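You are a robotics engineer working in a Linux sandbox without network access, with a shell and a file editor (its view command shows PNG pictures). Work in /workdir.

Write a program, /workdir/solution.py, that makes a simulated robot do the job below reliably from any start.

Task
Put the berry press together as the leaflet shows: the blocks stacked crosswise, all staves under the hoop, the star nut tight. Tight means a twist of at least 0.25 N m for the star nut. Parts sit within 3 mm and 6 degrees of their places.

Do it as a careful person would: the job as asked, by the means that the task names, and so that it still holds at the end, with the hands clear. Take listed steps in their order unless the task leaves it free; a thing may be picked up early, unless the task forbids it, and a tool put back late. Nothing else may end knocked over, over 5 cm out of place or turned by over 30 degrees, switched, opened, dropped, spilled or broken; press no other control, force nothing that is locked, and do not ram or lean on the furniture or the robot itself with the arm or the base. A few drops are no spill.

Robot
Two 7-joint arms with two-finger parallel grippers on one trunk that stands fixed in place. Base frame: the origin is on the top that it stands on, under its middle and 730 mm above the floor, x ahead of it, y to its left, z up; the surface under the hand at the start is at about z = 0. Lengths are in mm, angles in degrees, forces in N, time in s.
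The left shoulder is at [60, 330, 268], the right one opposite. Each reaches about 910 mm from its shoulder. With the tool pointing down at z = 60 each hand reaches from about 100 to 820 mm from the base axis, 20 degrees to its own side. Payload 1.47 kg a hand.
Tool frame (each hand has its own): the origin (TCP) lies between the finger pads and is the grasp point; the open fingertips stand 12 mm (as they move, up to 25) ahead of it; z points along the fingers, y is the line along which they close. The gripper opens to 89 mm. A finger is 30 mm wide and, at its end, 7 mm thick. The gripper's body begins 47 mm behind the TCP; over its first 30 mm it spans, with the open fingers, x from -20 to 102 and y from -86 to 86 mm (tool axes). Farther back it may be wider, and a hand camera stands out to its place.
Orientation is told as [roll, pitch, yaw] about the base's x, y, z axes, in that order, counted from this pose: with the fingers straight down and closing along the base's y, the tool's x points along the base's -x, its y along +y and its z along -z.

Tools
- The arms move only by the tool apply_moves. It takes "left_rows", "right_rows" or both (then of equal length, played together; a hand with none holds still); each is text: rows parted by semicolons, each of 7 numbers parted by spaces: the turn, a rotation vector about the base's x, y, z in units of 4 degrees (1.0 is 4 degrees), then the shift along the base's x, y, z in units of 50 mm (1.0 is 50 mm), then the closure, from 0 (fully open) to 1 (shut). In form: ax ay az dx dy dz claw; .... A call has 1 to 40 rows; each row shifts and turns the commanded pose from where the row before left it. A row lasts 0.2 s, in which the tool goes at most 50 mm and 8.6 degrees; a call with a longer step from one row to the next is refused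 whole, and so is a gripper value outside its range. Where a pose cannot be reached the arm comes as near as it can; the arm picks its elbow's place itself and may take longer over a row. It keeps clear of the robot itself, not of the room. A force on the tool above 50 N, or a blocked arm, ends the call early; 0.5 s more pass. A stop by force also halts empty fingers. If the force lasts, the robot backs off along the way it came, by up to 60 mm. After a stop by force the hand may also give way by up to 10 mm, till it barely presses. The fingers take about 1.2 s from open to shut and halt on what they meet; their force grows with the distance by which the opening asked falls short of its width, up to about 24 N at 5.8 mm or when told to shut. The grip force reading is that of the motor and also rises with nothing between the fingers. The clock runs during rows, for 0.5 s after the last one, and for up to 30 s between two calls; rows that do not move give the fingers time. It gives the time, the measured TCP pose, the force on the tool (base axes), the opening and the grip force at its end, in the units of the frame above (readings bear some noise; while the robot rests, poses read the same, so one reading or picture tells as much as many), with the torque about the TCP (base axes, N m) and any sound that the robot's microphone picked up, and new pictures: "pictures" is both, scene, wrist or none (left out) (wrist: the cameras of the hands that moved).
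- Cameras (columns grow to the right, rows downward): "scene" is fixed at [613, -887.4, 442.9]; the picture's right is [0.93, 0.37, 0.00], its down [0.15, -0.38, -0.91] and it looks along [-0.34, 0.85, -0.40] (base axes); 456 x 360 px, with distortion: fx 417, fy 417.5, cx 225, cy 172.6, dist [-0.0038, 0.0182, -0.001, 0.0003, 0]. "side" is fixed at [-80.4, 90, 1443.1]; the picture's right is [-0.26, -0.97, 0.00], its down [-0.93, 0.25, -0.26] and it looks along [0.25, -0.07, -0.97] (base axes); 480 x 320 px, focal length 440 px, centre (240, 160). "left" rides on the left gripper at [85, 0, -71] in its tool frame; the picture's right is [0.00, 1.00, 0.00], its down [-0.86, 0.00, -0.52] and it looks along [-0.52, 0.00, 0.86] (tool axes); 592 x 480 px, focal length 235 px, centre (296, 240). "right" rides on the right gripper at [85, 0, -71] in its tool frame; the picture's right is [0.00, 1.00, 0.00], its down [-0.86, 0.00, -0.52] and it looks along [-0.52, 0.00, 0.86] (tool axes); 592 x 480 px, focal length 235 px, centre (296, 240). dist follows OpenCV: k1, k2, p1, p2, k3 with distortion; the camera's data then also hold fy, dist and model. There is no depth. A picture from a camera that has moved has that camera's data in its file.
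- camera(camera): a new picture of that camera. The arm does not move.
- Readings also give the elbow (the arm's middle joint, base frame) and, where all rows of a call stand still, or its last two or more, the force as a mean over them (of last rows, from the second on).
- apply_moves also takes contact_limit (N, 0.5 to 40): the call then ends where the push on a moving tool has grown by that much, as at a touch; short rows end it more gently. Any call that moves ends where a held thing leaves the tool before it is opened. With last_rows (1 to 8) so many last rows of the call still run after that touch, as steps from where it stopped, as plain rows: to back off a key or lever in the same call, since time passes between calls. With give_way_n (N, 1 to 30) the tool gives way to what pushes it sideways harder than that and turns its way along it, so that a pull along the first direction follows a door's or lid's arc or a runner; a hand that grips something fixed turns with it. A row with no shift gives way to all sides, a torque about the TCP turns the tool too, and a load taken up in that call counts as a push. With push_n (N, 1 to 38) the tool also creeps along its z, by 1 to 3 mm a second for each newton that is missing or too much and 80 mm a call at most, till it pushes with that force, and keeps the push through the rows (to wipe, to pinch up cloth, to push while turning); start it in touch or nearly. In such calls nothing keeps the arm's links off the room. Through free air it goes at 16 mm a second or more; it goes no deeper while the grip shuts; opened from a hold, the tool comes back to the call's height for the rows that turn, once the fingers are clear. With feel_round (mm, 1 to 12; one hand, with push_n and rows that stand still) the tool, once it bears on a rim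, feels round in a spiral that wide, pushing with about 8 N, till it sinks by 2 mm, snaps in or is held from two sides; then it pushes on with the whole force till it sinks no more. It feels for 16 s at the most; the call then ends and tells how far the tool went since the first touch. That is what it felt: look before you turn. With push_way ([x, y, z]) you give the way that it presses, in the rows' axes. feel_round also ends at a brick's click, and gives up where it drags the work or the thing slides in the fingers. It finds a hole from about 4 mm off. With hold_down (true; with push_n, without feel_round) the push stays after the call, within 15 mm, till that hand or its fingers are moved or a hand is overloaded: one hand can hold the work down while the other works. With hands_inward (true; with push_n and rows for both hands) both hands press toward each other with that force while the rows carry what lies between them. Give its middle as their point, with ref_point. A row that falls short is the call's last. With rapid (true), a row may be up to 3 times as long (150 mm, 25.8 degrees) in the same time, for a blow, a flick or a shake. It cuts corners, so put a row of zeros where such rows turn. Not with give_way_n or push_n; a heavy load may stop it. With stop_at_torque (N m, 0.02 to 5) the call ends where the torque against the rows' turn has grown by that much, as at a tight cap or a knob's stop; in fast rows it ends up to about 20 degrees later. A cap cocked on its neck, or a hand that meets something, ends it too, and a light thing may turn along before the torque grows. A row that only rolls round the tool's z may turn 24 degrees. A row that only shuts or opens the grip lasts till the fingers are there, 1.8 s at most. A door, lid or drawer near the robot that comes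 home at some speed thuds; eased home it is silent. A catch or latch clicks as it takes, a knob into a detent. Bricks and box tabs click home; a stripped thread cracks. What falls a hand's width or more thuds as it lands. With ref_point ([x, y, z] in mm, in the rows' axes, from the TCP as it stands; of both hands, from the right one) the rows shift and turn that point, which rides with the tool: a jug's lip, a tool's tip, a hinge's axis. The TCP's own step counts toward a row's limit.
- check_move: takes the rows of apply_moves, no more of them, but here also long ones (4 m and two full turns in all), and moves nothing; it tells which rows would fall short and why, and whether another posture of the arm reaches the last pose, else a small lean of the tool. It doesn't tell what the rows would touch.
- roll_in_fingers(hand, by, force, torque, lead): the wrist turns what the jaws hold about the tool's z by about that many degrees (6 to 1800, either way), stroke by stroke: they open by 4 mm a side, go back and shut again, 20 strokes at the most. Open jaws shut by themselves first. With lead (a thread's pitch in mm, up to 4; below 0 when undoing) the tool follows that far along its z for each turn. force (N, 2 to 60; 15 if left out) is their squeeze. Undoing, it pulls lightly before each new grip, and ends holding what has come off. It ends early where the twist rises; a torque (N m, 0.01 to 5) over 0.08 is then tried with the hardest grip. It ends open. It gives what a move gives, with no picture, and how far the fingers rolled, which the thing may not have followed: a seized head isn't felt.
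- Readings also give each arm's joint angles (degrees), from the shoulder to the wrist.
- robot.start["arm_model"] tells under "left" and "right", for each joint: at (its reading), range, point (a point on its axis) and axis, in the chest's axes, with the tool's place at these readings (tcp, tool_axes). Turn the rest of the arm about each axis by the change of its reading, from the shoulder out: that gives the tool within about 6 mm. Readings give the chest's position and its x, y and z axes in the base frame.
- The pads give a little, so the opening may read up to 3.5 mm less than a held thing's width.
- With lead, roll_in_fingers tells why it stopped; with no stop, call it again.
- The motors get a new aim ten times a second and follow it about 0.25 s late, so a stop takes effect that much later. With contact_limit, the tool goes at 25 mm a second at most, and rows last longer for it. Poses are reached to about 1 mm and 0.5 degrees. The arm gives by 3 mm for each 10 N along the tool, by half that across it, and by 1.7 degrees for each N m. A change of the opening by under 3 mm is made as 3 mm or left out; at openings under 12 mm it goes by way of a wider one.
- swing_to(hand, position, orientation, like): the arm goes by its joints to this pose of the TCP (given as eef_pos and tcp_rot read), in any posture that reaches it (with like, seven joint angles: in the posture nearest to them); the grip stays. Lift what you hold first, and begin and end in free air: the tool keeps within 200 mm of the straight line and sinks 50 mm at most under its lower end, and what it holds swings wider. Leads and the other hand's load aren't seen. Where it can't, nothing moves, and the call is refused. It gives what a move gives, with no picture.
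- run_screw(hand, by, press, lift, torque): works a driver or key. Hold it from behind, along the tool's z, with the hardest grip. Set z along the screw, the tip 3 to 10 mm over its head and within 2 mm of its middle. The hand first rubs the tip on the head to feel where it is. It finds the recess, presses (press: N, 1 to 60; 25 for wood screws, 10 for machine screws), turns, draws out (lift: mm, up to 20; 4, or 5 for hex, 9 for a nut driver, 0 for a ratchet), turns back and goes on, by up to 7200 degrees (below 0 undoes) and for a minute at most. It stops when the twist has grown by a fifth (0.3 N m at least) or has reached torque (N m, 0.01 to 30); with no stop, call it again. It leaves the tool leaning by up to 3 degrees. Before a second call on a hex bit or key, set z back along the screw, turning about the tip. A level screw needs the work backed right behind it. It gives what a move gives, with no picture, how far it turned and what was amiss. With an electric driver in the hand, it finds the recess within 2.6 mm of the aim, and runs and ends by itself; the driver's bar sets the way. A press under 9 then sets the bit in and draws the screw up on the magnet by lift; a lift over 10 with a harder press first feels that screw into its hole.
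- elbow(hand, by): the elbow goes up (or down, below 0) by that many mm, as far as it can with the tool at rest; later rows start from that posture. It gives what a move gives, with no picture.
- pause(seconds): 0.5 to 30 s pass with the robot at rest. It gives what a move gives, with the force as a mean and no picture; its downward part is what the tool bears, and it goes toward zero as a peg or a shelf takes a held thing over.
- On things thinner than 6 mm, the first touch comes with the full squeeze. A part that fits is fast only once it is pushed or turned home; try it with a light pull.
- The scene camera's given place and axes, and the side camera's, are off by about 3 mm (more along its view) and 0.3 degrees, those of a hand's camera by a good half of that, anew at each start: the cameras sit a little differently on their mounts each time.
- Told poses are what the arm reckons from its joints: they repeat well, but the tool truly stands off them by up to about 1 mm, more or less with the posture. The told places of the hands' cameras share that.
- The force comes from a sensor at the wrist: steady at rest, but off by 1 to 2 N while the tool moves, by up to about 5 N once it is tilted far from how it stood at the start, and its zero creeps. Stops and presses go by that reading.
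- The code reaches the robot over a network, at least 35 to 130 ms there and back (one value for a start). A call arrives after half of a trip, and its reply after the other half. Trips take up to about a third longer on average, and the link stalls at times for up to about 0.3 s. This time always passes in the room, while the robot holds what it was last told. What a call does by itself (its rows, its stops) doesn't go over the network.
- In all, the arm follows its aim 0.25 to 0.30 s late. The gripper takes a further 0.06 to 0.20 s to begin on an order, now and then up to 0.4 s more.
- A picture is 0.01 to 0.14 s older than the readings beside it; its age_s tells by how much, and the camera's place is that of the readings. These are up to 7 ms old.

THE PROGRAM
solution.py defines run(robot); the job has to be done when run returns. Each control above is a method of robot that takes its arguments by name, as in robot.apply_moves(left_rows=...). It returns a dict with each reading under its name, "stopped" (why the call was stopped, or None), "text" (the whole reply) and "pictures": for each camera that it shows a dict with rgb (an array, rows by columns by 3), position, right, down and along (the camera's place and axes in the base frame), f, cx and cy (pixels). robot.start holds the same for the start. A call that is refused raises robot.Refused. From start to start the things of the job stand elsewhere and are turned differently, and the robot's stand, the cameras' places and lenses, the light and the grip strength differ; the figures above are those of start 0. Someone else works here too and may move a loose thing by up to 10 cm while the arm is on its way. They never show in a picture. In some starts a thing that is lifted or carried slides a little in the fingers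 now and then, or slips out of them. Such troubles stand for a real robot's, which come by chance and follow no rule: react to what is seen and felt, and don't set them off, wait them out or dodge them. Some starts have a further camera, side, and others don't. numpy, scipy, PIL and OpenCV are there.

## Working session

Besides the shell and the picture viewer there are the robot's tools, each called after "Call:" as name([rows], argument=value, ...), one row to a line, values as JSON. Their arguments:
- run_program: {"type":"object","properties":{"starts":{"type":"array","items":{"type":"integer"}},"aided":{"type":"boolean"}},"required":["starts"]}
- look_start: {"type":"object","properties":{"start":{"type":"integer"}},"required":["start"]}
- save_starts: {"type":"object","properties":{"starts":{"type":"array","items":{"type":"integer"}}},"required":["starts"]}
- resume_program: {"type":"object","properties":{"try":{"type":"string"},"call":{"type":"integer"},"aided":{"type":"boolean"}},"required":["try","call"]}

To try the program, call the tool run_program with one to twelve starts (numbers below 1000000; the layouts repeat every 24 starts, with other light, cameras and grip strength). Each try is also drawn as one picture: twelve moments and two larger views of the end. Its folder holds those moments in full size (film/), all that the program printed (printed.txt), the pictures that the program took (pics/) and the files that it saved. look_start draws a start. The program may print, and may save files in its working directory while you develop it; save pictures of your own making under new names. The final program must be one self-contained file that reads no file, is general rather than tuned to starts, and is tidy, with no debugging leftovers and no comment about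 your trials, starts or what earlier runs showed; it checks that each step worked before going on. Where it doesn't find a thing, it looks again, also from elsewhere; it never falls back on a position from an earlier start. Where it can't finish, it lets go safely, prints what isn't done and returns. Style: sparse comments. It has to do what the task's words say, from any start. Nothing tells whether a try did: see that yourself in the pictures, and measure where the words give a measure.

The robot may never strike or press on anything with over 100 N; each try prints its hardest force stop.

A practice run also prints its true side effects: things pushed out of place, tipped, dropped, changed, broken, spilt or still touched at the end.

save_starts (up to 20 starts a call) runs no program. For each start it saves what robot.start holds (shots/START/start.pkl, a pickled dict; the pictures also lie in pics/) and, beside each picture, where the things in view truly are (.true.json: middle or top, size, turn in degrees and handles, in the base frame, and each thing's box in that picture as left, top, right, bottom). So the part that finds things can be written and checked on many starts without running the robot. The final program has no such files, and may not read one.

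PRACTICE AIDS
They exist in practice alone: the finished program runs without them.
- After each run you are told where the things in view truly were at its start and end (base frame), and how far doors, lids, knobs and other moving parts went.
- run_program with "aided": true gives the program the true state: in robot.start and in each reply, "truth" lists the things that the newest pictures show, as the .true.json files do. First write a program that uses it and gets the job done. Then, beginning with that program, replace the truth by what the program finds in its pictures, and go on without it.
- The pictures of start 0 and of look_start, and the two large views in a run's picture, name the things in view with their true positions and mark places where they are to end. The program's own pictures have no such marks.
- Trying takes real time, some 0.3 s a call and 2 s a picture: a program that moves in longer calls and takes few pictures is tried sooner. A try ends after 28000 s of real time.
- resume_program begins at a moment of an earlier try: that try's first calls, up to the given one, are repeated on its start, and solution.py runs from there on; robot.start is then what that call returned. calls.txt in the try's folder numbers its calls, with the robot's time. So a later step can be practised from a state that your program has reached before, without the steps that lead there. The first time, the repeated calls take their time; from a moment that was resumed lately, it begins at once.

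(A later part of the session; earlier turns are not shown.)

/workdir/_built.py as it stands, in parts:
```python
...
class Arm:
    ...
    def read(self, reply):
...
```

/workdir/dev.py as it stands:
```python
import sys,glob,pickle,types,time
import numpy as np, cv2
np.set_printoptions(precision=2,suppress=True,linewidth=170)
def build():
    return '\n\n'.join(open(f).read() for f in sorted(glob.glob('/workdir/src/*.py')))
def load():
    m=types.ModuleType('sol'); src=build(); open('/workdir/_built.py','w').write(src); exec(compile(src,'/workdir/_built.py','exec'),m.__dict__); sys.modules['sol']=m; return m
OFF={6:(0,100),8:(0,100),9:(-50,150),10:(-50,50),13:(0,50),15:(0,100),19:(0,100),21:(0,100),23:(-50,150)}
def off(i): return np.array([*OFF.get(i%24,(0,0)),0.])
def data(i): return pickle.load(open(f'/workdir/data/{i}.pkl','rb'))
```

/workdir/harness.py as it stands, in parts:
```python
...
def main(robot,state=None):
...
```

```bash
cd /workdir && cat src/f_plan.py
```

```text
# ---------------------------------------------------------------- grasps

class Grasp:
    """The hand's pose in a thing's frame. A final grasp may also set the thing into the press."""

    def __init__(self, pose, width, cost=0.0, final=True):
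        self.pose, self.width, self.cost, self.final = pose, width, cost, final


def pinches(anchor, closing, tilts, depth, width, cost=0.0, final=True, down=-EZ):
    """Grasps with the fingertips so deep past the anchor, leaning by each tilt."""
    for tilt in tilts:
        approach = turn(closing, tilt) @ down
        R = np.c_[np.cross(closing, approach), closing, approach]
        yield Grasp(hand_at(vec(*anchor) + depth * approach, R, width), width, cost, final)


def both_ways(*values):
    return sorted({sign * value for value in values for sign in (1, -1)})


def stave_grasps():
    yield from pinches((0, 0, 39), EY, [0], 11, 12)
    yield from pinches((0, 0, 39), EY, both_ways(12, 24), 11, 12, 2)
    for z, cost in ((28, 2), (12, 3), (40, 5)):
        yield from pinches((0, 0, z), EY, both_ways(30, 45, 60, 90), 4, 12, cost, False)
        yield from pinches((0, 0, z), EX, both_ways(0, 15, 30, 45), 4, 31, cost, False)
        for tilt in both_ways(30, 45, 60, 90):
            above = (13.5 * np.cos(np.radians(tilt)) - 3.5) * np.sign(tilt)
            yield from pinches((0, -above, z), EX, [tilt], 0, 31, cost + 1, False)


def block_grasps():
    for depth, cost in ((3, 0), (-2, 1.5)):
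        yield from pinches((0, 0, 0), EX, both_ways(0, 15, 30, 45, 60), depth, 74, cost)
        for x in both_ways(0, 12, 24):
            yield from pinches((x, 0, 0), EY, both_ways(0, 15, 30, 45), depth, 22, cost + (x / 9) ** 2, abs(x) < 20)
    for x, side in itertools.product(both_ways(0, 20), (1, -1)):
        yield from pinches((x, 0, 0), EZ, both_ways(0, 20, 40), -1, 26, 2, False, side * EY)
        yield from pinches((x, -9 * side, 0), EZ, both_ways(40), 0, 26, 6, False, side * EY)


def plate_grasps():
    for side, closing in itertools.product((1, -1), (EY, -EY)):
        yield from pinches((28 * side, 25, 10), closing, [0], 0, 48.3)
        yield from pinches((28 * side, 25, 11.4), closing, [12 * side * closing[1]], 0, 48.3, 9)
        yield from pinches((0, 25.5, 10), closing, [20 * side], 0, 50, 1, False)


def plate_shoves():
    """A finger's corner set into the notch, or shut fingers set by the rim, each with the way that it pushes."""
    for closing, anchor in itertools.product((EY, -EY), ((0, 33.5, 29.6), (0, 37, 31.6))):
        for grasp in pinches(anchor, closing, (45, -45), 15, 54, anchor[1] / 2):
            yield grasp, 35 * EY
    for a, side, (tilt, radius) in itertools.product((25, 90, 155), (1, -1), ((0, 71), (30, 77), (45, 85))):
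        for grasp in pinches(polar(radius, a, 10), polar(side, a - 90), [side * tilt], 0, 0):
            yield grasp, polar(-45, a)


def nut_grasps():
    yield from pinches((0, 0, 32), EY, [0], 0, 44)
    for closing, across, width in ((EY, EX, 44), (EX, EY, 49.5)):
        yield from pinches((0, 0, 38), closing, both_ways(20, 30, 45, 60, 90), 9, width, 2, False)
        yield from pinches((0, 0, 12), closing, both_ways(120, 135, 150, 180), 2, 26, 2, False)
        for end in (EZ, -EZ):
            yield from pinches((0, 0, 23.5), end, (0, 15), 3, NUT_HEIGHT, 4, False, across)


def spins(step):
    return [Pose(R=turn(EZ, yaw)) for yaw in range(0, 360, step)]


def flips(height):
    return [Pose(), Pose(height * EZ, turn(EY, 180))]


GRASPS = {STRAINER: [*pinches((-2.6, 0, 12), EY, [30], 0, 21), *pinches((2.6, 0, 12), EY, [-30], 0, 21, 3)],
          DISC: [*pinches((0, 0, 2.5), EY, [0], 0, 58),
                 *pinches((-6, 0, 7), EY, [20], 0, 58, 3), *pinches((6, 0, 7), EY, [-20], 0, 58, 3)],
          HOOP: [*pinches((0, 66, 2), EY, [0], 0, 23), *pinches((0, 66, 2), -EY, [0], 0, 23)],
          PLATE: [*plate_grasps()], BLOCK: [*block_grasps()], STAVE: [*stave_grasps()], NUT: [*nut_grasps()]}
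SHOVES = {PLATE: [*plate_shoves()]}
DRAGS = {PLATE: [*pinches((0, 32, 19), EX, [0], 0, 0), *pinches((0, 32, 19), -EX, [0], 0, 0)]}
ROUND = (STRAINER, DISC, HOOP, NUT)
SPINS = {STRAINER: spins(15), PLATE: spins(360), BLOCK: spins(180), DISC: spins(15),
         STAVE: spins(180), HOOP: spins(12), NUT: spins(60)}
FLIPS = {PLATE: flips(16), BLOCK: flips(0), DISC: flips(10), STAVE: flips(0)}


def twins(thing):
    """All the poses in which the thing looks as it does."""
    return [thing.pose @ flip @ spin for flip in FLIPS.get(thing.shape, [Pose()]) for spin in SPINS[thing.shape]]


def misfit(thing, seat):
    """How far the thing is from a seat, in mm and in degrees."""
    pose = min(twins(thing), key=lambda twin: twin.gap(seat)[1])
    distance = norm(pose(thing.shape.middle) - seat(thing.shape.middle))
    return distance, angle(pose.R[:, 2], seat.R[:, 2]) if thing.shape in ROUND else pose.gap(seat)[1]


# ---------------------------------------------------------------- planning

NEAR, CRUISE = 50.0, 168.0
STEEPEST, STEEPEST_IN_PRESS = 63.0, 35.0


def backed_off(hand, by=NEAR):
    """The hand drawn back as steeply as the thing between its fingers allows."""
    return hand.shifted(by * unit(EZ - hand.R[:, 1] * hand.R[2, 1]))


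def raised(hand, carried=np.empty((0, 3))):
    """The hand lifted until it, and the points that it carries, pass over everything on the mat."""
    lowest = hand(np.r_[hand_corners(20).reshape(-1, 3), carried])[:, 2].min()
    return hand.shifted(EZ * max(0, CRUISE - lowest))


def hand_gap(points, hand, opening, offsets=np.zeros((1, 3))):
    """The least distance between the points and the hand, when that is shifted by each of the offsets."""
    middles, halves = hand_boxes(opening)
    points = points[norm(points[:, :2] - hand(vec(20, 0, -70))[:2]) < 170]
    local = hand.local(points - offsets[:, None]).reshape(-1, 3)
    low, high = (middles - halves).min(0) - 30, (middles + halves).max(0) + 30
    local = local[((local > low) & (local < high)).all(1)].astype(np.float32)
    gaps = [30.0]
    for middle, half in zip(middles.astype(np.float32), halves.astype(np.float32)):
        near = local[np.abs(local[:, 2] - middle[2]) < half[2] + min(gaps)]
        gaps.append(box_distance(near - middle, half).min(initial=30))
    return min(gaps)


def steepest(pose):
    return STEEPEST_IN_PRESS if isinstance(pose, Goal) else STEEPEST


def crowding(gap, margin):
    return 25 * max(0, 1 - gap / (6 + 2 * margin)) ** 2


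class Way:
    """A way down to a hand pose that has been checked for room."""

    def __init__(self, pose, grasp, cost):
        self.pose, self.grasp, self.cost = pose, grasp, cost
        self.hand = pose @ grasp.pose
        self.opening = self.gap = self.top = self.joints = None


class Move:
    def __init__(self, arm, thing, pick, put):
        self.arm, self.thing, self.pick, self.put = arm, thing, pick, put
        self.cost = pick.cost + pick.grasp.cost + put.cost


class Shove:
    def __init__(self, arm, thing, pick, by):
        self.arm, self.thing, self.pick, self.by = arm, thing, pick, by


class Drag:
    def __init__(self, arm, thing, pick, goal):
        self.arm, self.thing, self.pick, self.goal = arm, thing, pick, goal


class Space:
    """What one arm has to keep clear of."""

    def __init__(self, arm, points, scene):
        self.arm, self.points, self.scene = arm, points, scene

    def tall(self):
        return cKDTree(self.points[self.points[:, 2] > 100])

    def ground_gap(self, hand, width):
        tip = reach(width)
        rounded = (-15, 4), (-12, 0), (0, 0), (12, 0), (15, 4)
        ends = [(x, side * (width / 2 + 3), tip - back) for x, back in rounded for side in (-1, 1)]
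        points = hand(np.r_[ends, hand_corners(width)[2:].reshape(-1, 3)])
        return (points[:, 2] - self.scene.ground(points)).min()

    def gap(self, hand, width, opening):
        """The room round the open hand on its way down, and round the fingers as they close."""
        near = backed_off(hand)
        rise = np.arange(0, raised(near).t[2] - near.t[2] + 25, 25)
        offsets = np.r_[np.linspace(0, near.t - hand.t, 4, endpoint=False), near.t - hand.t + np.outer(rise, EZ)]
        return min(hand_gap(self.points, hand, opening, offsets), hand_gap(self.points, hand, width))

    def link_gap(self, joints):
        return self.tall.query(links(self.arm.chain.forward(joints)[2])[:, -8:])[0].min(1) - LINK_RADIUS

    def ways(self, poses, grasp, shape):
        """Those ways to these poses of a thing in which the hand points down enough."""
        ways = []
        for pose in poses:
            R = pose.R @ grasp.pose.R
            tilt = angle(R[:, 2], -EZ)
            if tilt < steepest(pose) and abs(R[2, 1]) < 0.45:
                way = Way(pose, grasp, tilt / 15 + (tilt / 50) ** 4 + 3 * max(0, -R[2, 0]) + 10 * abs(R[2, 1]))
                if self.ground_gap(way.hand, grasp.width) > 1.2 and not self.arm.shuns(way.hand):
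                    way.top = raised(backed_off(way.hand), grasp.pose.local(shape.skin))
                    ways.append(way)
        return ways

    def within_reach(self, ways):
        if not ways:
            return []
        high, high_ok = self.arm.chain.solve([way.top for way in ways])
        low, low_ok = self.arm.chain.solve([way.hand for way in ways], high, 0)
        gaps = self.link_gap(low)
        for way, joints, strain, gap in zip(ways, high, np.maximum(strains(high), strains(low)), gaps):
            from_column = norm((way.hand.t - self.arm.chain.points[0])[:2])
            way.joints = joints
            way.cost += strain + crowding(gap, 6) + 0.7 * max(0, 130 - from_column)
        ok = high_ok & low_ok & (gaps > 0) & (np.abs(high - low).max(1) < 70) & (low[:, 3] < 171)
        return sorted(itertools.compress(ways, ok), key=lambda way: way.cost)

    def clear(self, way, widenings, margin):
        """Chooses how far to open the fingers and adds the cost of that; false if there is no room."""
        best = np.inf
        for extra, cost in widenings:
            if cost < best:
                opening = min(FULL_OPENING, way.grasp.width + extra)
                gap = self.gap(way.hand, way.grasp.width, opening)
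                if gap >= margin and cost + crowding(gap, margin) < best:
                    best, way.opening, way.gap = cost + crowding(gap, margin), opening, gap
        way.cost += best
        return np.isfinite(best)


def strains(joints):
    """A cost for postures near a joint's end, at full stretch or with the wrist straight."""
    q = np.abs(joints)
    excess = np.c_[(q[:, 6] - 120) / 25, (q[:, 4] - 100) / 30, (q[:, 3] - 158) / 5,
                   (60 - q[:, 3]) / 12, (30 - joints[:, 5]) / 10]
    return np.sum(np.maximum(excess, 0) ** 2, 1) + q[:, 6] / 180 + q[:, 0] / 90


PICK_WIDENINGS = ((22, 0), (15, 1), (9, 5))
PUT_WIDENINGS = ((12, 0), (7, 1))


def best_put(space, shape, grasp, goals, margin):
    best = None
    for way in space.within_reach(space.ways(goals, grasp, shape)):
        if best and way.cost > best.cost - 1:
            break
        if space.clear(way, PUT_WIDENINGS, margin) and (not best or way.cost < best.cost):
            best = way
    return best


def best_move(space, thing, goals, grasps, margin, put_margin, limit):
    """The cheapest way for this arm to take the thing to one of the goals, if there is one under the limit."""
    poses, best, puts = twins(thing), None, {}
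    grasps = [grasp for grasp in grasps
              if any((goal.R @ grasp.pose.R)[2, 2] < -np.cos(np.radians(steepest(goal))) for goal in goals)]
    picks = [way for grasp in grasps for way in space.ways(poses, grasp, thing.shape)]
    for pick in sorted(space.within_reach(picks), key=lambda way: way.cost + way.grasp.cost):
        grasp = pick.grasp
        if pick.cost + grasp.cost + min((put.cost for put in puts.values() if put), default=0) > limit:
            break
        if puts.get(grasp, True) and space.clear(pick, PICK_WIDENINGS, margin) and pick.cost + grasp.cost < limit:
            if grasp not in puts:
                puts[grasp] = best_put(space, thing.shape, grasp, goals, put_margin)
            if puts[grasp] and pick.cost + grasp.cost + puts[grasp].cost < limit:
                best = Move(space.arm, thing, pick, puts[grasp])
                limit = best.cost - 0.5
    return best


def lying(R):
    """The nearest turn in which one of the thing's axes is upright."""
    k = np.abs(R[2]).argmax()
    axis = R[:, k] * np.sign(R[2, k])
    return turn(np.cross(axis, EZ), angle(axis, EZ)) @ R


def upright(thing):
    return max(twin.R[2, 2] for twin in twins(thing)) > 0.9


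def resting(shape, spot, R):
    """The poses in which a shape that is turned by R, and then about the vertical, rests on a spot."""
    lift = spot - R @ shape.middle
    lift[2] = spot[2] - (shape.skin @ R[2]).min()
    return [Pose(lift, R).turned(turn(EZ, yaw), spot) for yaw in range(0, 360, 30)]


class Planner:
    """Chooses the next thing to carry, and how."""

    def __init__(self, arms, scene):
        self.arms, self.scene = arms, scene

    def space(self, arm, without=()):
        other, = (a for a in self.arms if a is not arm)
        skins = [thing.skin for thing in self.scene.things if thing not in without]
        return Space(arm, np.concatenate(skins + [other.home_skin]), self.scene)

    def spots(self, thing):
        """Free places on the mat, the roomiest and nearest first."""
        grid = self.scene.mat.pose(vec(*itertools.product(range(-120, 131, 10), range(-380, 381, 10), [MAT])))
        others = [t for t in self.scene.things if t is not thing and t.shape is not UNDERLAY]
        taken = np.concatenate([t.skin for t in others] + [[t.middle for t in others]])
        room = cKDTree(taken[:, :2]).query(grid[:, :2])[0] - np.abs(thing.shape.skin[:, :2]).max()
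        liking = np.minimum(room, 65) - norm(grid - thing.middle) / 40
        liking[room < 10] = -np.inf
        spots = []
        while len(spots) < 6 and np.isfinite(liking.max()):
            spots.append(grid[liking.argmax()])
            liking[norm(grid - spots[-1]) < 100] = -np.inf
        return spots

    def covering(self, thing, without=()):
        """The loose things that lie over this one."""
        points = thing.pose(thing.shape.core)
        return [other for other in self.scene.parts if other is not thing and other not in without
                and hidden(points + 300 * EZ, points, [other]).any()]

    def cheapest(self, things, goals, grasps, margins, without=()):
        best = None
        for thing in things:
            if self.covering(thing, without):
                continue
            for arm in sorted(self.arms, key=lambda arm: -arm.side * thing.middle[1]):
                space = self.space(arm, [thing, *without])
                best = best_move(space, thing, goals, grasps, *margins, best.cost - 0.5 if best else np.inf) or best
            if best and best.cost < 7:
                break
        return best

    def to_seat(self, things, goals, margin, without=()):
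        grasps = [grasp for grasp in GRASPS[things[0].shape] if grasp.final]
        return self.cheapest(things, goals, grasps, (margin, 0.3), without)

    def aside(self, thing, margin, turns, goals=(), without=()):
        """A move to a free place; with goals, to one from which the thing can go on toward them."""
        for R in turns:
            for spot in self.spots(thing):
                poses = resting(thing.shape, spot, R)
                for _ in range(3):
                    move = self.cheapest([thing], poses, GRASPS[thing.shape], (margin, 3), without)
                    if not move:
                        break
                    if not goals or self.goes_on(thing, move.put.pose, goals, without):
                        return move
                    poses = [pose for pose in poses if pose.gap(move.put.pose)[1] > 40]
        return None

    def goes_on(self, thing, pose, goals, without):
        real, thing.pose = thing.pose, pose
        if upright(thing):
            move = self.to_seat([thing], goals, 3, without)
        else:
            move = self.aside(thing, 3, [np.eye(3)], (), without)
        thing.pose = real
        return move and move.cost < 25

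    @staticmethod
    def turns(thing):
        """The ways to put the thing down: upright, as it lies, or halfway round if it is upside down."""
        R = lying(thing.pose.R)
        if upright(thing):
            return [np.eye(3)]
        return [np.eye(3), turn(EX, 90) if R[2, 2] < -0.9 else R]

    def next_move(self, things, goals, margin):
        """A move to a seat, or else one that makes it possible."""
        move = self.to_seat(things, goals, margin)
        if move and move.cost < 16:
            return move
        for thing in sorted(things, key=lambda thing: -thing.skin[:, 2].max()):
            if not upright(thing) and thing.moves < 6:
                turning = self.aside(thing, margin, [np.eye(3)], goals)
                if turning and (not move or turning.cost < move.cost):
                    return turning
        for thing in things:
            move = move or thing.moves < 6 and (self.make_room(thing, goals, margin) or self.shove(thing, margin))
        return move

    def shove(self, thing, margin):
        """A push along the ground that frees a thing which cannot be taken where it lies."""
        shoves = []
        for arm, (grasp, by) in itertools.product(self.arms, SHOVES.get(thing.shape, ()) if upright(thing) else ()):
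            space = self.space(arm, [thing])
            for way in space.within_reach(space.ways(twins(thing), grasp, thing.shape)):
                step = way.pose.R @ by * (1, 1, 0)
                way.opening, way.gap = grasp.width, space.gap(way.hand, grasp.width, grasp.width)
                free = cKDTree(space.points[space.points[:, 2] > MAT + 1]).query(thing.skin + step)[0].min()
                if min(way.gap, free - 3, space.gap(way.hand.shifted(step), grasp.width, grasp.width)) >= margin:
                    way.cost += grasp.cost + crowding(way.gap, margin)
                    shoves.append(Shove(arm, thing, way, step))
        return min(shoves, key=lambda shove: shove.pick.cost, default=None)

    def make_room(self, thing, goals, margin, depth=2):
        """A move that puts the thing aside, or one of those that stand in the way of that."""
        move = self.aside(thing, margin, self.turns(thing), goals)
        if move or not depth:
            return move
        neighbours = sorted((t for t in self.scene.parts if t is not thing and not t.seat and t.moves < 4),
                            key=lambda t: norm(t.middle - thing.middle))[:5]
        for without in [[t] for t in neighbours] + [neighbours + self.covering(thing)]:
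            wanted = goals and self.to_seat([thing], goals, margin, without)
            wanted = wanted or self.aside(thing, margin, self.turns(thing), (), without)
            for blocker in self.blockers(wanted, margin) if wanted else ():
                move = self.make_room(blocker, (), margin, depth - 1)
                if move:
                    return move
        return None

    def blockers(self, move, margin):
        def in_the_way(thing):
            space = Space(move.arm, thing.skin, self.scene)
            return any(space.gap(way.hand, way.grasp.width, way.opening) < margin + 3 for way in (move.pick, move.put))

        loose = [thing for thing in self.scene.parts if thing is not move.thing and not thing.seat]
        return self.covering(move.thing) + [thing for thing in loose if in_the_way(thing)]

    def clear_press(self, intruders, stage, margin):
        """A move that takes a stray part in the press to its seat, or out."""
        goals = self.scene.goals(stage)
        for thing in intruders:
            move = thing.shape is stage.shape and (
                self.drag(thing, goals, margin) or len(intruders) == 1 and self.to_seat([thing], goals, margin))
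            move = move or self.aside(thing, margin, self.turns(thing))
            if move:
                return move
        return None

    def drag(self, thing, goals, margin):
        """A move that slides a part, which lies flat at the height of its seats, into the nearest of them."""
        pose, goal = min(itertools.product(twins(thing), goals), key=lambda pair: pair[0].gap(pair[1])[1])
        level = flat(*pose.t[:2], goal.t[2] - goal.stage.drop, heading(pose.R[:, 0]))
        if np.greater(level.gap(pose), (3.5, 5)).any() or self.covering(thing):
            return None
        drags = []
        for arm, grasp in itertools.product(self.arms, DRAGS.get(thing.shape, ())):
            space = self.space(arm, [thing])
            drags += [Drag(arm, thing, way, goal) for way in space.within_reach(space.ways([level], grasp, thing.shape))
                      if space.clear(way, [(0, 0)], margin - 2)]
        return min(drags, key=lambda drag: drag.pick.cost, default=None)

    def put_down(self, arm, goals):
        """A way to put the load down as it now sits in the fingers: at a goal, or aside, or back where it lay."""
        thing, space, taken = arm.load, self.space(arm, [arm.load]), arm.taken
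        grasp, hanging = Grasp(arm.hold.inv(), arm.width + 1), taken.hand @ arm.hold
        stances = (np.eye(3), 0), (lying(hanging.R), 0), (hanging.R, 6)
        places = [resting(thing.shape, spot + lift * EZ, R) for R, lift in stances for spot in self.spots(thing)]
        for poses in [goals] + places:
            way = best_put(space, thing.shape, grasp, poses, 0.3)
            if way:
                return way
        way = Way(hanging, grasp, 0)
        way.opening, way.top, way.joints = taken.opening, taken.top, taken.joints
        return way
```

```bash
cd /workdir && cat > solution.py <<'E'
exec(open('/workdir/harness.py').read())
ST['limit']=14; ST['back']=4
def run(robot): main(robot)
E
cp solution.py /tmp/stub_full.py; du -sh runs
```

```text
32G	runs
```

Call:
run_program(starts=[101,102,103,104,105,106,107,108,109,110,111,112])

```text
start 101: the program ran to its end; ended at 1203 s after 652 calls; force stops 0; side effects: none; picture: runs/052_start101/film.png
truly, at the start (base frame, mm): round strainer middle [338.0, 114.0, 18.0], turned -61.0 degrees; half pressing plate middle [400.0, 353.0, 15.0], turned -41.0 degrees; half pressing plate middle [306.0, 260.0, 16.0], turned -90.0 degrees; press block middle [207.0, 294.0, 21.0], turned -64.0 degrees; press block middle [100.0, 91.0, 13.0], turned 12.0 degrees; press block middle [166.0, -235.0, 19.0], turned -167.0 degrees; press block middle [220.0, -395.0, 21.0], turned -90.0 degrees; red thrust disc middle [390.0, -245.0, 13.0], turned -90.0 degrees; basket stave middle [536.0, -134.0, 50.0], turned -74.0 degrees; basket stave middle [479.0, -64.0, 58.0], turned -157.0 degrees; basket stave middle [533.0, 149.0, 50.0], turned 82.0 degrees; basket stave middle [430.0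, 243.0, 58.0], turned 46.0 degrees; basket stave middle [574.0, 228.0, 16.0], turned -2.0 degrees; basket stave middle [529.0, -195.0, 50.0], turned -135.0 degrees; basket stave middle [470.0, -289.0, 58.0], turned -90.0 degrees; basket stave middle [470.0, -343.0, 58.0], turned -90.0 degrees
truly, at the end (base frame, mm): round strainer middle [341.0, -75.0, 45.0], turned 172.0 degrees; half pressing plate middle [315.0, -74.0, 48.0], turned 90.0 degrees; half pressing plate middle [367.0, -75.0, 48.0], turned -91.0 degrees; press block middle [360.0, -75.0, 95.0], turned -90.0 degrees; press block middle [340.0, -96.0, 69.0], turned -180.0 degrees; press block middle [318.0, -74.0, 95.0], turned 90.0 degrees; press block middle [340.0, -54.0, 69.0], turned 0.0 degrees; red thrust disc middle [340.0, -74.0, 113.0], turned -60.0 degrees; basket stave middle [404.0, -75.0, 86.0], turned -90.0 degrees; basket stave middle [360.0, -135.0, 86.0], turned -162.0 degrees; basket stave middle [391.0, -37.0, 86.0], turned 125.0 degrees; basket stave middle [360.0, -14.0, 86.0], turned -18.0 degrees; basket stave middle [289.0, -113.0, 86.0], turned -54.0 degrees; basket stave middle [288.0, -38.0, 86.0], turned -126.0 degrees; basket stave middle [391.0, -113.0, 86.0], turned -126.0 degrees; basket stave middle [320.0, -14.0, 86.0], turned 18.0 degrees
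The press is put together and the star nut is tight.

start 102: the program ran to its end; ended at 1365 s after 707 calls; force stops 0; side effects: none; picture: runs/052_start102/film.png
truly, at the start (base frame, mm): round strainer middle [360.0, 210.0, 18.0], turned -90.0 degrees; half pressing plate middle [393.0, 419.0, 16.0], turned 92.0 degrees; half pressing plate middle [306.0, 360.0, 16.0], turned -90.0 degrees; press block middle [189.0, 398.0, 21.0], turned -67.0 degrees; press block middle [148.0, -58.0, 11.0], turned 113.0 degrees; press block middle [82.0, -163.0, 13.0], turned -126.0 degrees; press block middle [172.0, -275.0, 19.0], turned 63.0 degrees; red thrust disc middle [366.0, -155.0, 13.0], turned -180.0 degrees; basket stave middle [566.0, 199.0, 16.0], turned 106.0 degrees; basket stave middle [498.0, 133.0, 58.0], turned 24.0 degrees; basket stave middle [335.0, 465.0, 50.0], turned 58.0 degrees; basket stave middle [574.0, 450.0, 6.0], turned -84.0 degrees; basket stave middle [580.0, 328.0, 6.0], turned 53.0 degrees; basket stave middle [492.0, -28.0, 58.0], turned -143.0 degrees; basket stave middle [562.0, -84.0, 45.0], turned -26.0 degrees; basket stave middle [577.0, -403.0, 6.0], turned 52.0 degrees
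truly, at the end (base frame, mm): round strainer middle [341.0, 25.0, 45.0], turned -105.0 degrees; half pressing plate middle [314.0, 25.0, 48.0], turned 89.0 degrees; half pressing plate middle [365.0, 24.0, 48.0], turned -90.0 degrees; press block middle [340.0, 4.0, 69.0], turned 180.0 degrees; press block middle [361.0, 26.0, 95.0], turned -90.0 degrees; press block middle [341.0, 46.0, 69.0], turned -180.0 degrees; press block middle [319.0, 25.0, 95.0], turned -90.0 degrees; red thrust disc middle [340.0, 25.0, 113.0], turned -165.0 degrees; basket stave middle [288.0, -13.0, 86.0], turned 127.0 degrees; basket stave middle [392.0, 62.0, 86.0], turned -53.0 degrees; basket stave middle [360.0, 86.0, 86.0], turned -17.0 degrees; basket stave middle [320.0, -36.0, 86.0], turned -17.0 degrees; basket stave middle [276.0, 25.0, 86.0], turned 90.0 degrees; basket stave middle [360.0, -35.0, 86.0], turned -162.0 degrees; basket stave middle [404.0, 25.0, 86.0], turned -90.0 degrees; basket stave middle [320.0, 86.0, 86.0], turned -162.0 degrees
The press is put together and the star nut is tight.

start 103: the program ran to its end; ended at 1666 s after 987 calls; force stops 0; side effects: none; picture: runs/052_start103/film.png
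truly, at the start (base frame, mm): round strainer middle [360.0, 110.0, 18.0], turned -90.0 degrees; half pressing plate middle [389.0, 347.0, 16.0], turned 2.0 degrees; half pressing plate middle [281.0, 264.0, 16.0], turned -83.0 degrees; press block middle [111.0, 167.0, 13.0], turned -161.0 degrees; press block middle [151.0, 82.0, 17.0], turned -51.0 degrees; press block middle [110.0, -179.0, 13.0], turned -132.0 degrees; press block middle [201.0, -419.0, 21.0], turned 171.0 degrees; red thrust disc middle [390.0, -245.0, 13.0], turned -90.0 degrees; basket stave middle [465.0, -26.0, 58.0], turned -126.0 degrees; basket stave middle [494.0, 32.0, 58.0], turned -145.0 degrees; basket stave middle [507.0, 194.0, 58.0], turned 76.0 degrees; basket stave middle [506.0, 282.0, 58.0], turned 105.0 degrees; basket stave middle [391.0, 230.0, 58.0], turned -90.0 degrees; basket stave middle [472.0, -68.0, 58.0], turned 173.0 degrees; basket stave middle [558.0, -103.0, 22.0], turned 91.0 degrees; basket stave middle [509.0, -377.0, 58.0], turned -106.0 degrees
truly, at the end (base frame, mm): round strainer middle [340.0, -75.0, 45.0], turned 128.0 degrees; half pressing plate middle [366.0, -76.0, 48.0], turned -90.0 degrees; half pressing plate middle [316.0, -76.0, 48.0], turned 90.0 degrees; press block middle [339.0, -95.0, 69.0], turned -179.0 degrees; press block middle [340.0, -54.0, 69.0], turned 0.0 degrees; press block middle [320.0, -75.0, 95.0], turned 90.0 degrees; press block middle [360.0, -75.0, 95.0], turned -90.0 degrees; red thrust disc middle [340.0, -75.0, 113.0], turned -60.0 degrees; basket stave middle [404.0, -75.0, 86.0], turned -90.0 degrees; basket stave middle [360.0, -136.0, 86.0], turned -162.0 degrees; basket stave middle [359.0, -14.0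, 86.0], turned 163.0 degrees; basket stave middle [288.0, -113.0, 86.0], turned 126.0 degrees; basket stave middle [391.0, -37.0, 86.0], turned -54.0 degrees; basket stave middle [320.0, -135.0, 86.0], turned 162.0 degrees; basket stave middle [320.0, -14.0, 86.0], turned 18.0 degrees; basket stave middle [392.0, -112.0, 86.0], turned 54.0 degrees
The press is put together and the star nut is tight.

start 104: the program ran to its end; ended at 1488 s after 846 calls; force stops 0; side effects: none; picture: runs/052_start104/film.png
truly, at the start (base frame, mm): round strainer middle [337.0, 209.0, 18.0], turned -76.0 degrees; half pressing plate middle [421.0, 338.0, 16.0], turned 89.0 degrees; half pressing plate middle [309.0, 428.0, 16.0], turned 45.0 degrees; press block middle [186.0, 368.0, 21.0], turned 139.0 degrees; press block middle [54.0, 124.0, 13.0], turned -14.0 degrees; press block middle [145.0, 63.0, 11.0], turned -111.0 degrees; press block middle [172.0, -299.0, 19.0], turned 56.0 degrees; red thrust disc middle [381.0, -138.0, 13.0], turned 49.0 degrees; basket stave middle [470.0, 62.0, 58.0], turned 121.0 degrees; basket stave middle [484.0, 2.0, 58.0], turned -36.0 degrees; basket stave middle [545.0, 385.0, 50.0], turned 44.0 degrees; basket stave middle [399.0, 430.0, 58.0], turned 10.0 degrees; basket stave middle [543.0, 294.0, 50.0], turned 165.0 degrees; basket stave middle [543.0, -39.0, 11.0], turned -90.0 degrees; basket stave middle [532.0, -161.0, 50.0], turned -59.0 degrees; basket stave middle [470.0, -243.0, 58.0], turned -90.0 degrees
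truly, at the end (base frame, mm): round strainer middle [340.0, 25.0, 45.0], turned -81.0 degrees; half pressing plate middle [314.0, 25.0, 48.0], turned 89.0 degrees; half pressing plate middle [366.0, 25.0, 48.0], turned -91.0 degrees; press block middle [340.0, 4.0, 69.0], turned 1.0 degrees; press block middle [340.0, 46.0, 69.0], turned -180.0 degrees; press block middle [361.0, 26.0, 95.0], turned 90.0 degrees; press block middle [320.0, 26.0, 95.0], turned -90.0 degrees; red thrust disc middle [340.0, 25.0, 113.0], turned 49.0 degrees; basket stave middle [404.0, 25.0, 86.0], turned 90.0 degrees; basket stave middle [288.0, -13.0, 86.0], turned -54.0 degrees; basket stave middle [392.0, 62.0, 86.0], turned -54.0 degrees; basket stave middle [320.0, 86.0, 86.0], turned 18.0 degrees; basket stave middle [360.0, 86.0, 86.0], turned 162.0 degrees; basket stave middle [320.0, -36.0, 86.0], turned -18.0 degrees; basket stave middle [392.0, -12.0, 86.0], turned 54.0 degrees; basket stave middle [276.0, 25.0, 86.0], turned -90.0 degrees
The press is put together and the star nut is tight.

start 105: the program ran to its end; ended at 1679 s after 984 calls; force stops 0; side effects: none; picture: runs/052_start105/film.png
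truly, at the start (base frame, mm): round strainer middle [310.0, 260.0, 18.0], turned -90.0 degrees; half pressing plate middle [341.0, 410.0, 16.0], turned -90.0 degrees; half pressing plate middle [226.0, 481.0, 16.0], turned -153.0 degrees; press block middle [109.0, 431.0, 18.0], turned -122.0 degrees; press block middle [99.0, 213.0, 17.0], turned 38.0 degrees; press block middle [163.0, -196.0, 21.0], turned -1.0 degrees; press block middle [1.0, -216.0, 13.0], turned -116.0 degrees; red thrust disc middle [320.0, -80.0, 13.0], turned 160.0 degrees; basket stave middle [480.0, 287.0, 50.0], turned -106.0 degrees; basket stave middle [393.0, 244.0, 58.0], turned -95.0 degrees; basket stave middle [452.0, 373.0, 58.0], turned 120.0 degrees; basket stave middle [328.0, 513.0, 50.0], turned 80.0 degrees; basket stave middle [382.0, 512.0, 50.0], turned 10.0 degrees; basket stave middle [457.0, 85.0, 58.0], turned -22.0 degrees; basket stave middle [428.0, 41.0, 58.0], turned 135.0 degrees; basket stave middle [420.0, -193.0, 58.0], turned -90.0 degrees
truly, at the end (base frame, mm): round strainer middle [290.0, 76.0, 45.0], turned 68.0 degrees; half pressing plate middle [316.0, 75.0, 48.0], turned -89.0 degrees; half pressing plate middle [263.0, 75.0, 48.0], turned 88.0 degrees; press block middle [289.0, 53.0, 69.0], turned -179.0 degrees; press block middle [310.0, 75.0, 95.0], turned -90.0 degrees; press block middle [290.0, 95.0, 69.0], turned 0.0 degrees; press block middle [269.0, 75.0, 95.0], turned 90.0 degrees; red thrust disc middle [290.0, 76.0, 113.0], turned 161.0 degrees; basket stave middle [310.0, 136.0, 86.0], turned 162.0 degrees; basket stave middle [270.0, 136.0, 86.0], turned 18.0 degrees; basket stave middle [238.0, 37.0, 86.0], turned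 126.0 degrees; basket stave middle [354.0, 75.0, 86.0], turned -89.0 degrees; basket stave middle [342.0, 112.0, 86.0], turned -54.0 degrees; basket stave middle [309.0, 14.0, 86.0], turned 18.0 degrees; basket stave middle [225.0, 75.0, 86.0], turned 90.0 degrees; basket stave middle [342.0, 38.0, 86.0], turned -125.0 degrees
The press is put together and the star nut is tight.

start 106: the program ran to its end; ended at 1642 s after 938 calls; force stops 0; side effects: none; picture: runs/052_start106/film.png
truly, at the start (base frame, mm): round strainer middle [286.0, 174.0, 18.0], turned 6.0 degrees; half pressing plate middle [341.0, 310.0, 16.0], turned -90.0 degrees; half pressing plate middle [232.0, 359.0, 16.0], turned 76.0 degrees; press block middle [147.0, 258.0, 21.0], turned 24.0 degrees; press block middle [98.0, 50.0, 17.0], turned 12.0 degrees; press block middle [92.0, -75.0, 11.0], turned 119.0 degrees; press block middle [-28.0, -240.0, 13.0], turned 139.0 degrees; red thrust disc middle [340.0, -195.0, 13.0], turned -90.0 degrees; basket stave middle [424.0, 84.0, 58.0], turned 173.0 degrees; basket stave middle [373.0, 140.0, 58.0], turned 31.0 degrees; basket stave middle [476.0, 408.0, 50.0], turned -91.0 degrees; basket stave middle [493.0, 276.0, 50.0], turned -118.0 degrees; basket stave middle [477.0, 361.0, 50.0], turned 35.0 degrees; basket stave middle [508.0, -178.0, 27.0], turned -99.0 degrees; basket stave middle [441.0, -113.0, 58.0], turned 112.0 degrees; basket stave middle [533.0, -364.0, 6.0], turned 74.0 degrees
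truly, at the end (base frame, mm): round strainer middle [290.0, -25.0, 45.0], turned 5.0 degrees; half pressing plate middle [317.0, -24.0, 48.0], turned -90.0 degrees; half pressing plate middle [266.0, -25.0, 48.0], turned 90.0 degrees; press block middle [312.0, -24.0, 95.0], turned 90.0 degrees; press block middle [290.0, -44.0, 69.0], turned 0.0 degrees; press block middle [290.0, -3.0, 69.0], turned 0.0 degrees; press block middle [269.0, -25.0, 95.0], turned 90.0 degrees; red thrust disc middle [291.0, -24.0, 113.0], turned -60.0 degrees; basket stave middle [226.0, -24.0, 86.0], turned 90.0 degrees; basket stave middle [342.0, 12.0, 86.0], turned -54.0 degrees; basket stave middle [354.0, -25.0, 86.0], turned 89.0 degrees; basket stave middle [309.0, 36.0, 86.0], turned 161.0 degrees; basket stave middle [238.0, -62.0, 86.0], turned -54.0 degrees; basket stave middle [271.0, -85.0, 86.0], turned -18.0 degrees; basket stave middle [342.0, -62.0, 86.0], turned 54.0 degrees; basket stave middle [270.0, 36.0, 86.0], turned -163.0 degrees
The press is put together and the star nut is tight.

start 107: the program ran to its end; ended at 1216 s after 625 calls; force stops 0; side effects: none; picture: runs/052_start107/film.png
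truly, at the start (base frame, mm): round strainer middle [360.0, 110.0, 18.0], turned -90.0 degrees; half pressing plate middle [388.0, 231.0, 16.0], turned 3.0 degrees; half pressing plate middle [297.0, 318.0, 16.0], turned 175.0 degrees; press block middle [130.0, 218.0, 13.0], turned -119.0 degrees; press block middle [163.0, 43.0, 19.0], turned -149.0 degrees; press block middle [200.0, -211.0, 21.0], turned -158.0 degrees; press block middle [191.0, -396.0, 21.0], turned -21.0 degrees; red thrust disc middle [379.0, -272.0, 13.0], turned -101.0 degrees; basket stave middle [533.0, 26.0, 50.0], turned -110.0 degrees; basket stave middle [470.0, 139.0, 58.0], turned -90.0 degrees; basket stave middle [542.0, 235.0, 50.0], turned -173.0 degrees; basket stave middle [536.0, 340.0, 50.0], turned -118.0 degrees; basket stave middle [534.0, 187.0, 50.0], turned 74.0 degrees; basket stave middle [493.0, -48.0, 58.0], turned -145.0 degrees; basket stave middle [561.0, -264.0, 11.0], turned -84.0 degrees; basket stave middle [470.0, -343.0, 58.0], turned -90.0 degrees
truly, at the end (base frame, mm): round strainer middle [340.0, -75.0, 45.0], turned 127.0 degrees; half pressing plate middle [366.0, -76.0, 48.0], turned -91.0 degrees; half pressing plate middle [314.0, -75.0, 48.0], turned 89.0 degrees; press block middle [318.0, -75.0, 95.0], turned -90.0 degrees; press block middle [340.0, -96.0, 69.0], turned -180.0 degrees; press block middle [340.0, -54.0, 69.0], turned 180.0 degrees; press block middle [359.0, -75.0, 95.0], turned -90.0 degrees; red thrust disc middle [341.0, -74.0, 113.0], turned -87.0 degrees; basket stave middle [289.0, -37.0, 86.0], turned -126.0 degrees; basket stave middle [359.0, -14.0, 86.0], turned -18.0 degrees; basket stave middle [405.0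, -75.0, 86.0], turned 90.0 degrees; basket stave middle [392.0, -38.0, 86.0], turned 126.0 degrees; basket stave middle [288.0, -112.0, 86.0], turned 126.0 degrees; basket stave middle [360.0, -135.0, 86.0], turned -162.0 degrees; basket stave middle [320.0, -14.0, 86.0], turned 18.0 degrees; basket stave middle [321.0, -136.0, 86.0], turned -17.0 degrees
The press is put together and the star nut is tight.

start 108: the program ran to its end; ended at 1438 s after 779 calls; force stops 0; side effects: none; picture: runs/052_start108/film.png
truly, at the start (base frame, mm): round strainer middle [360.0, 110.0, 18.0], turned -90.0 degrees; half pressing plate middle [391.0, 260.0, 16.0], turned -90.0 degrees; half pressing plate middle [306.0, 260.0, 16.0], turned -90.0 degrees; press block middle [67.0, 195.0, 13.0], turned -15.0 degrees; press block middle [182.0, 105.0, 21.0], turned -62.0 degrees; press block middle [120.0, -158.0, 13.0], turned -155.0 degrees; press block middle [249.0, -309.0, 21.0], turned -173.0 degrees; red thrust disc middle [390.0, -245.0, 13.0], turned -90.0 degrees; basket stave middle [506.0, 133.0, 58.0], turned -80.0 degrees; basket stave middle [561.0, 7.0, 14.0], turned 94.0 degrees; basket stave middle [470.0, 193.0, 58.0], turned -90.0 degrees; basket stave middle [506.0, 315.0, 58.0], turned -158.0 degrees; basket stave middle [543.0, 255.0, 50.0], turned 115.0 degrees; basket stave middle [459.0, -53.0, 58.0], turned -95.0 degrees; basket stave middle [501.0, -136.0, 58.0], turned 100.0 degrees; basket stave middle [470.0, -343.0, 58.0], turned -90.0 degrees
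truly, at the end (base frame, mm): round strainer middle [340.0, -75.0, 45.0], turned 128.0 degrees; half pressing plate middle [314.0, -75.0, 48.0], turned 90.0 degrees; half pressing plate middle [365.0, -75.0, 48.0], turned -91.0 degrees; press block middle [360.0, -76.0, 95.0], turned 90.0 degrees; press block middle [340.0, -96.0, 69.0], turned 0.0 degrees; press block middle [341.0, -55.0, 69.0], turned -180.0 degrees; press block middle [318.0, -75.0, 95.0], turned 90.0 degrees; red thrust disc middle [341.0, -74.0, 113.0], turned -60.0 degrees; basket stave middle [392.0, -37.0, 86.0], turned -54.0 degrees; basket stave middle [392.0, -113.0, 86.0], turned -126.0 degrees; basket stave middle [288.0, -113.0, 86.0], turned -54.0 degrees; basket stave middle [276.0, -75.0, 86.0], turned 89.0 degrees; basket stave middle [360.0, -14.0, 86.0], turned 162.0 degrees; basket stave middle [360.0, -135.0, 86.0], turned -162.0 degrees; basket stave middle [288.0, -37.0, 86.0], turned 54.0 degrees; basket stave middle [404.0, -75.0, 86.0], turned 90.0 degrees
The press is put together and the star nut is tight.

start 109: the program ran to its end; ended at 1633 s after 1657 calls; force stops 0; side effects: none; picture: runs/052_start109/film.png
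truly, at the start (base frame, mm): round strainer middle [360.0, 160.0, 18.0], turned -90.0 degrees; half pressing plate middle [427.0, 406.0, 14.0], turned -180.0 degrees; half pressing plate middle [300.0, 293.0, 16.0], turned -94.0 degrees; press block middle [154.0, 246.0, 18.0], turned 160.0 degrees; press block middle [69.0, 101.0, 13.0], turned -140.0 degrees; press block middle [194.0, -259.0, 21.0], turned 22.0 degrees; press block middle [193.0, -345.0, 21.0], turned 8.0 degrees; red thrust disc middle [407.0, -210.0, 13.0], turned 32.0 degrees; basket stave middle [441.0, 98.0, 58.0], turned -159.0 degrees; basket stave middle [489.0, 5.0, 58.0], turned 95.0 degrees; basket stave middle [508.0, 382.0, 58.0], turned 128.0 degrees; basket stave middle [618.0, 197.0, 50.0], turned -177.0 degrees; basket stave middle [428.0, 260.0, 58.0], turned 168.0 degrees; basket stave middle [498.0, -239.0, 58.0], turned 73.0 degrees; basket stave middle [470.0, -239.0, 58.0], turned -90.0 degrees; basket stave middle [302.0, -276.0, 58.0], turned -118.0 degrees
truly, at the end (base frame, mm): round strainer middle [340.0, -25.0, 46.0], turned 128.0 degrees; half pressing plate middle [408.0, 429.0, 8.0], turned 177.0 degrees; half pressing plate middle [365.0, -26.0, 48.0], turned -92.0 degrees; press block middle [154.0, 246.0, 18.0], turned 160.0 degrees; press block middle [341.0, -48.0, 69.0], turned 180.0 degrees; press block middle [334.0, -4.0, 67.0], turned -179.0 degrees; press block middle [193.0, -345.0, 21.0], turned 8.0 degrees; red thrust disc middle [407.0, -210.0, 13.0], turned 32.0 degrees; basket stave middle [441.0, 98.0, 58.0], turned -159.0 degrees; basket stave middle [489.0, 5.0, 58.0], turned 95.0 degrees; basket stave middle [508.0, 382.0, 58.0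], turned 128.0 degrees; basket stave middle [618.0, 197.0, 50.0], turned -177.0 degrees; basket stave middle [428.0, 260.0, 58.0], turned 168.0 degrees; basket stave middle [498.0, -239.0, 58.0], turned 73.0 degrees; basket stave middle [470.0, -239.0, 58.0], turned -90.0 degrees; basket stave middle [302.0, -276.0, 58.0], turned -118.0 degrees
ABORT 4 seated, best 4

start 110: the program ran to its end; ended at 1355 s after 707 calls; force stops 0; side effects: none; picture: runs/052_start110/film.png
truly, at the start (base frame, mm): round strainer middle [360.0, 110.0, 18.0], turned -90.0 degrees; half pressing plate middle [391.0, 260.0, 16.0], turned -90.0 degrees; half pressing plate middle [295.0, 309.0, 16.0], turned -72.0 degrees; press block middle [158.0, 283.0, 18.0], turned -120.0 degrees; press block middle [162.0, 2.0, 18.0], turned 147.0 degrees; press block middle [113.0, -155.0, 13.0], turned 23.0 degrees; press block middle [191.0, -372.0, 21.0], turned 176.0 degrees; red thrust disc middle [419.0, -270.0, 13.0], turned -83.0 degrees; basket stave middle [553.0, 8.0, 35.0], turned 25.0 degrees; basket stave middle [540.0, 86.0, 50.0], turned -87.0 degrees; basket stave middle [504.0, 186.0, 58.0], turned 37.0 degrees; basket stave middle [514.0, 351.0, 50.0], turned 149.0 degrees; basket stave middle [545.0, 265.0, 50.0], turned 99.0 degrees; basket stave middle [464.0, -2.0, 58.0], turned -97.0 degrees; basket stave middle [560.0, -284.0, 16.0], turned 9.0 degrees; basket stave middle [503.0, -327.0, 58.0], turned 64.0 degrees
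truly, at the end (base frame, mm): round strainer middle [340.0, -75.0, 45.0], turned 128.0 degrees; half pressing plate middle [366.0, -75.0, 48.0], turned -89.0 degrees; half pressing plate middle [315.0, -75.0, 48.0], turned 90.0 degrees; press block middle [361.0, -76.0, 95.0], turned -90.0 degrees; press block middle [339.0, -54.0, 69.0], turned -179.0 degrees; press block middle [340.0, -96.0, 69.0], turned 180.0 degrees; press block middle [319.0, -75.0, 95.0], turned 90.0 degrees; red thrust disc middle [340.0, -75.0, 113.0], turned -37.0 degrees; basket stave middle [320.0, -136.0, 86.0], turned -18.0 degrees; basket stave middle [392.0, -37.0, 86.0], turned -54.0 degrees; basket stave middle [288.0, -113.0, 86.0], turned -54.0 degrees; basket stave middle [359.0, -14.0, 86.0], turned 162.0 degrees; basket stave middle [276.0, -75.0, 86.0], turned 90.0 degrees; basket stave middle [360.0, -136.0, 86.0], turned -162.0 degrees; basket stave middle [320.0, -14.0, 86.0], turned -163.0 degrees; basket stave middle [288.0, -38.0, 86.0], turned 54.0 degrees
The press is put together and the star nut is tight.

start 111: the program ran to its end; ended at 2076 s after 1322 calls; force stops 0; side effects: none; picture: runs/052_start111/film.png
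truly, at the start (base frame, mm): round strainer middle [360.0, 210.0, 18.0], turned -90.0 degrees; half pressing plate middle [391.0, 360.0, 16.0], turned -90.0 degrees; half pressing plate middle [317.0, 410.0, 16.0], turned -95.0 degrees; press block middle [217.0, 435.0, 21.0], turned -61.0 degrees; press block middle [153.0, 25.0, 17.0], turned -44.0 degrees; press block middle [153.0, -202.0, 18.0], turned 25.0 degrees; press block middle [37.0, -176.0, 13.0], turned 79.0 degrees; red thrust disc middle [390.0, -145.0, 13.0], turned -90.0 degrees; basket stave middle [554.0, -75.0, 33.0], turned -88.0 degrees; basket stave middle [470.0, 239.0, 58.0], turned -90.0 degrees; basket stave middle [401.0, 435.0, 58.0], turned 173.0 degrees; basket stave middle [573.0, 306.0, 16.0], turned -30.0 degrees; basket stave middle [499.0, 375.0, 58.0], turned -64.0 degrees; basket stave middle [467.0, 120.0, 58.0], turned 19.0 degrees; basket stave middle [560.0, -168.0, 34.0], turned -87.0 degrees; basket stave middle [274.0, -96.0, 58.0], turned -23.0 degrees
truly, at the end (base frame, mm): round strainer middle [340.0, 26.0, 45.0], turned -105.0 degrees; half pressing plate middle [366.0, 24.0, 48.0], turned -88.0 degrees; half pressing plate middle [315.0, 23.0, 48.0], turned 93.0 degrees; press block middle [340.0, 4.0, 69.0], turned -180.0 degrees; press block middle [341.0, 45.0, 69.0], turned 0.0 degrees; press block middle [361.0, 25.0, 95.0], turned -89.0 degrees; press block middle [319.0, 25.0, 95.0], turned 90.0 degrees; red thrust disc middle [340.0, 25.0, 113.0], turned -75.0 degrees; basket stave middle [320.0, 86.0, 86.0], turned -162.0 degrees; basket stave middle [289.0, -12.0, 86.0], turned -54.0 degrees; basket stave middle [360.0, 86.0, 86.0], turned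 162.0 degrees; basket stave middle [320.0, -36.0, 86.0], turned 162.0 degrees; basket stave middle [404.0, 25.0, 86.0], turned -90.0 degrees; basket stave middle [392.0, 62.0, 86.0], turned -54.0 degrees; basket stave middle [276.0, 25.0, 86.0], turned 90.0 degrees; basket stave middle [289.0, 62.0, 86.0], turned 54.0 degrees
The press is put together and the star nut is tight.

start 112: the program ran to its end; ended at 3420 s after 2844 calls; force stops 0; side effects: press stave on the floor; picture: runs/052_start112/film.png
truly, at the start (base frame, mm): round strainer middle [360.0, 110.0, 18.0], turned -90.0 degrees; half pressing plate middle [399.0, 297.0, 16.0], turned -122.0 degrees; half pressing plate middle [306.0, 260.0, 16.0], turned -90.0 degrees; press block middle [193.0, 293.0, 21.0], turned -157.0 degrees; press block middle [157.0, -34.0, 11.0], turned 85.0 degrees; press block middle [105.0, -97.0, 13.0], turned 117.0 degrees; press block middle [198.0, -387.0, 21.0], turned -158.0 degrees; red thrust disc middle [390.0, -245.0, 13.0], turned -90.0 degrees; basket stave middle [493.0, 22.0, 58.0], turned -159.0 degrees; basket stave middle [559.0, 58.0, 24.0], turned -111.0 degrees; basket stave middle [535.0, 222.0, 50.0], turned -78.0 degrees; basket stave middle [364.0, 205.0, 58.0], turned 173.0 degrees; basket stave middle [587.0, 311.0, 6.0], turned -99.0 degrees; basket stave middle [555.0, -160.0, 6.0], turned -22.0 degrees; basket stave middle [530.0, -46.0, 50.0], turned -106.0 degrees; basket stave middle [446.0, -350.0, 58.0], turned -89.0 degrees
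truly, at the end (base frame, mm): round strainer middle [340.0, -75.0, 46.0], turned 128.0 degrees; half pressing plate middle [315.0, -73.0, 48.0], turned 89.0 degrees; half pressing plate middle [367.0, -77.0, 48.0], turned -91.0 degrees; press block middle [318.0, -74.0, 95.0], turned 90.0 degrees; press block middle [361.0, -74.0, 95.0], turned 90.0 degrees; press block middle [341.0, -95.0, 69.0], turned -180.0 degrees; red thrust disc middle [340.0, -75.0, 113.0], turned -60.0 degrees; basket stave middle [288.0, -113.0, 86.0], turned 126.0 degrees; basket stave middle [404.0, -75.0, 86.0], turned 91.0 degrees; basket stave middle [392.0, -37.0, 86.0], turned -54.0 degrees; basket stave middle [360.0, -14.0, 86.0], turned 162.0 degrees; basket stave middle [276.0, -75.0, 86.0], turned 90.0 degrees; basket stave middle [320.0, -135.0, 86.0], turned 162.0 degrees; basket stave middle [360.0, -136.0, 86.0], turned -162.0 degrees; basket stave middle [392.0, -112.0, 86.0], turned 54.0 degrees; basket stave middle [287.0, -933.0, -714.0], turned -42.0 degrees
Stopped: no headway with the staves.
Not done: staves, hoop, star nut, tightening the star nut
```

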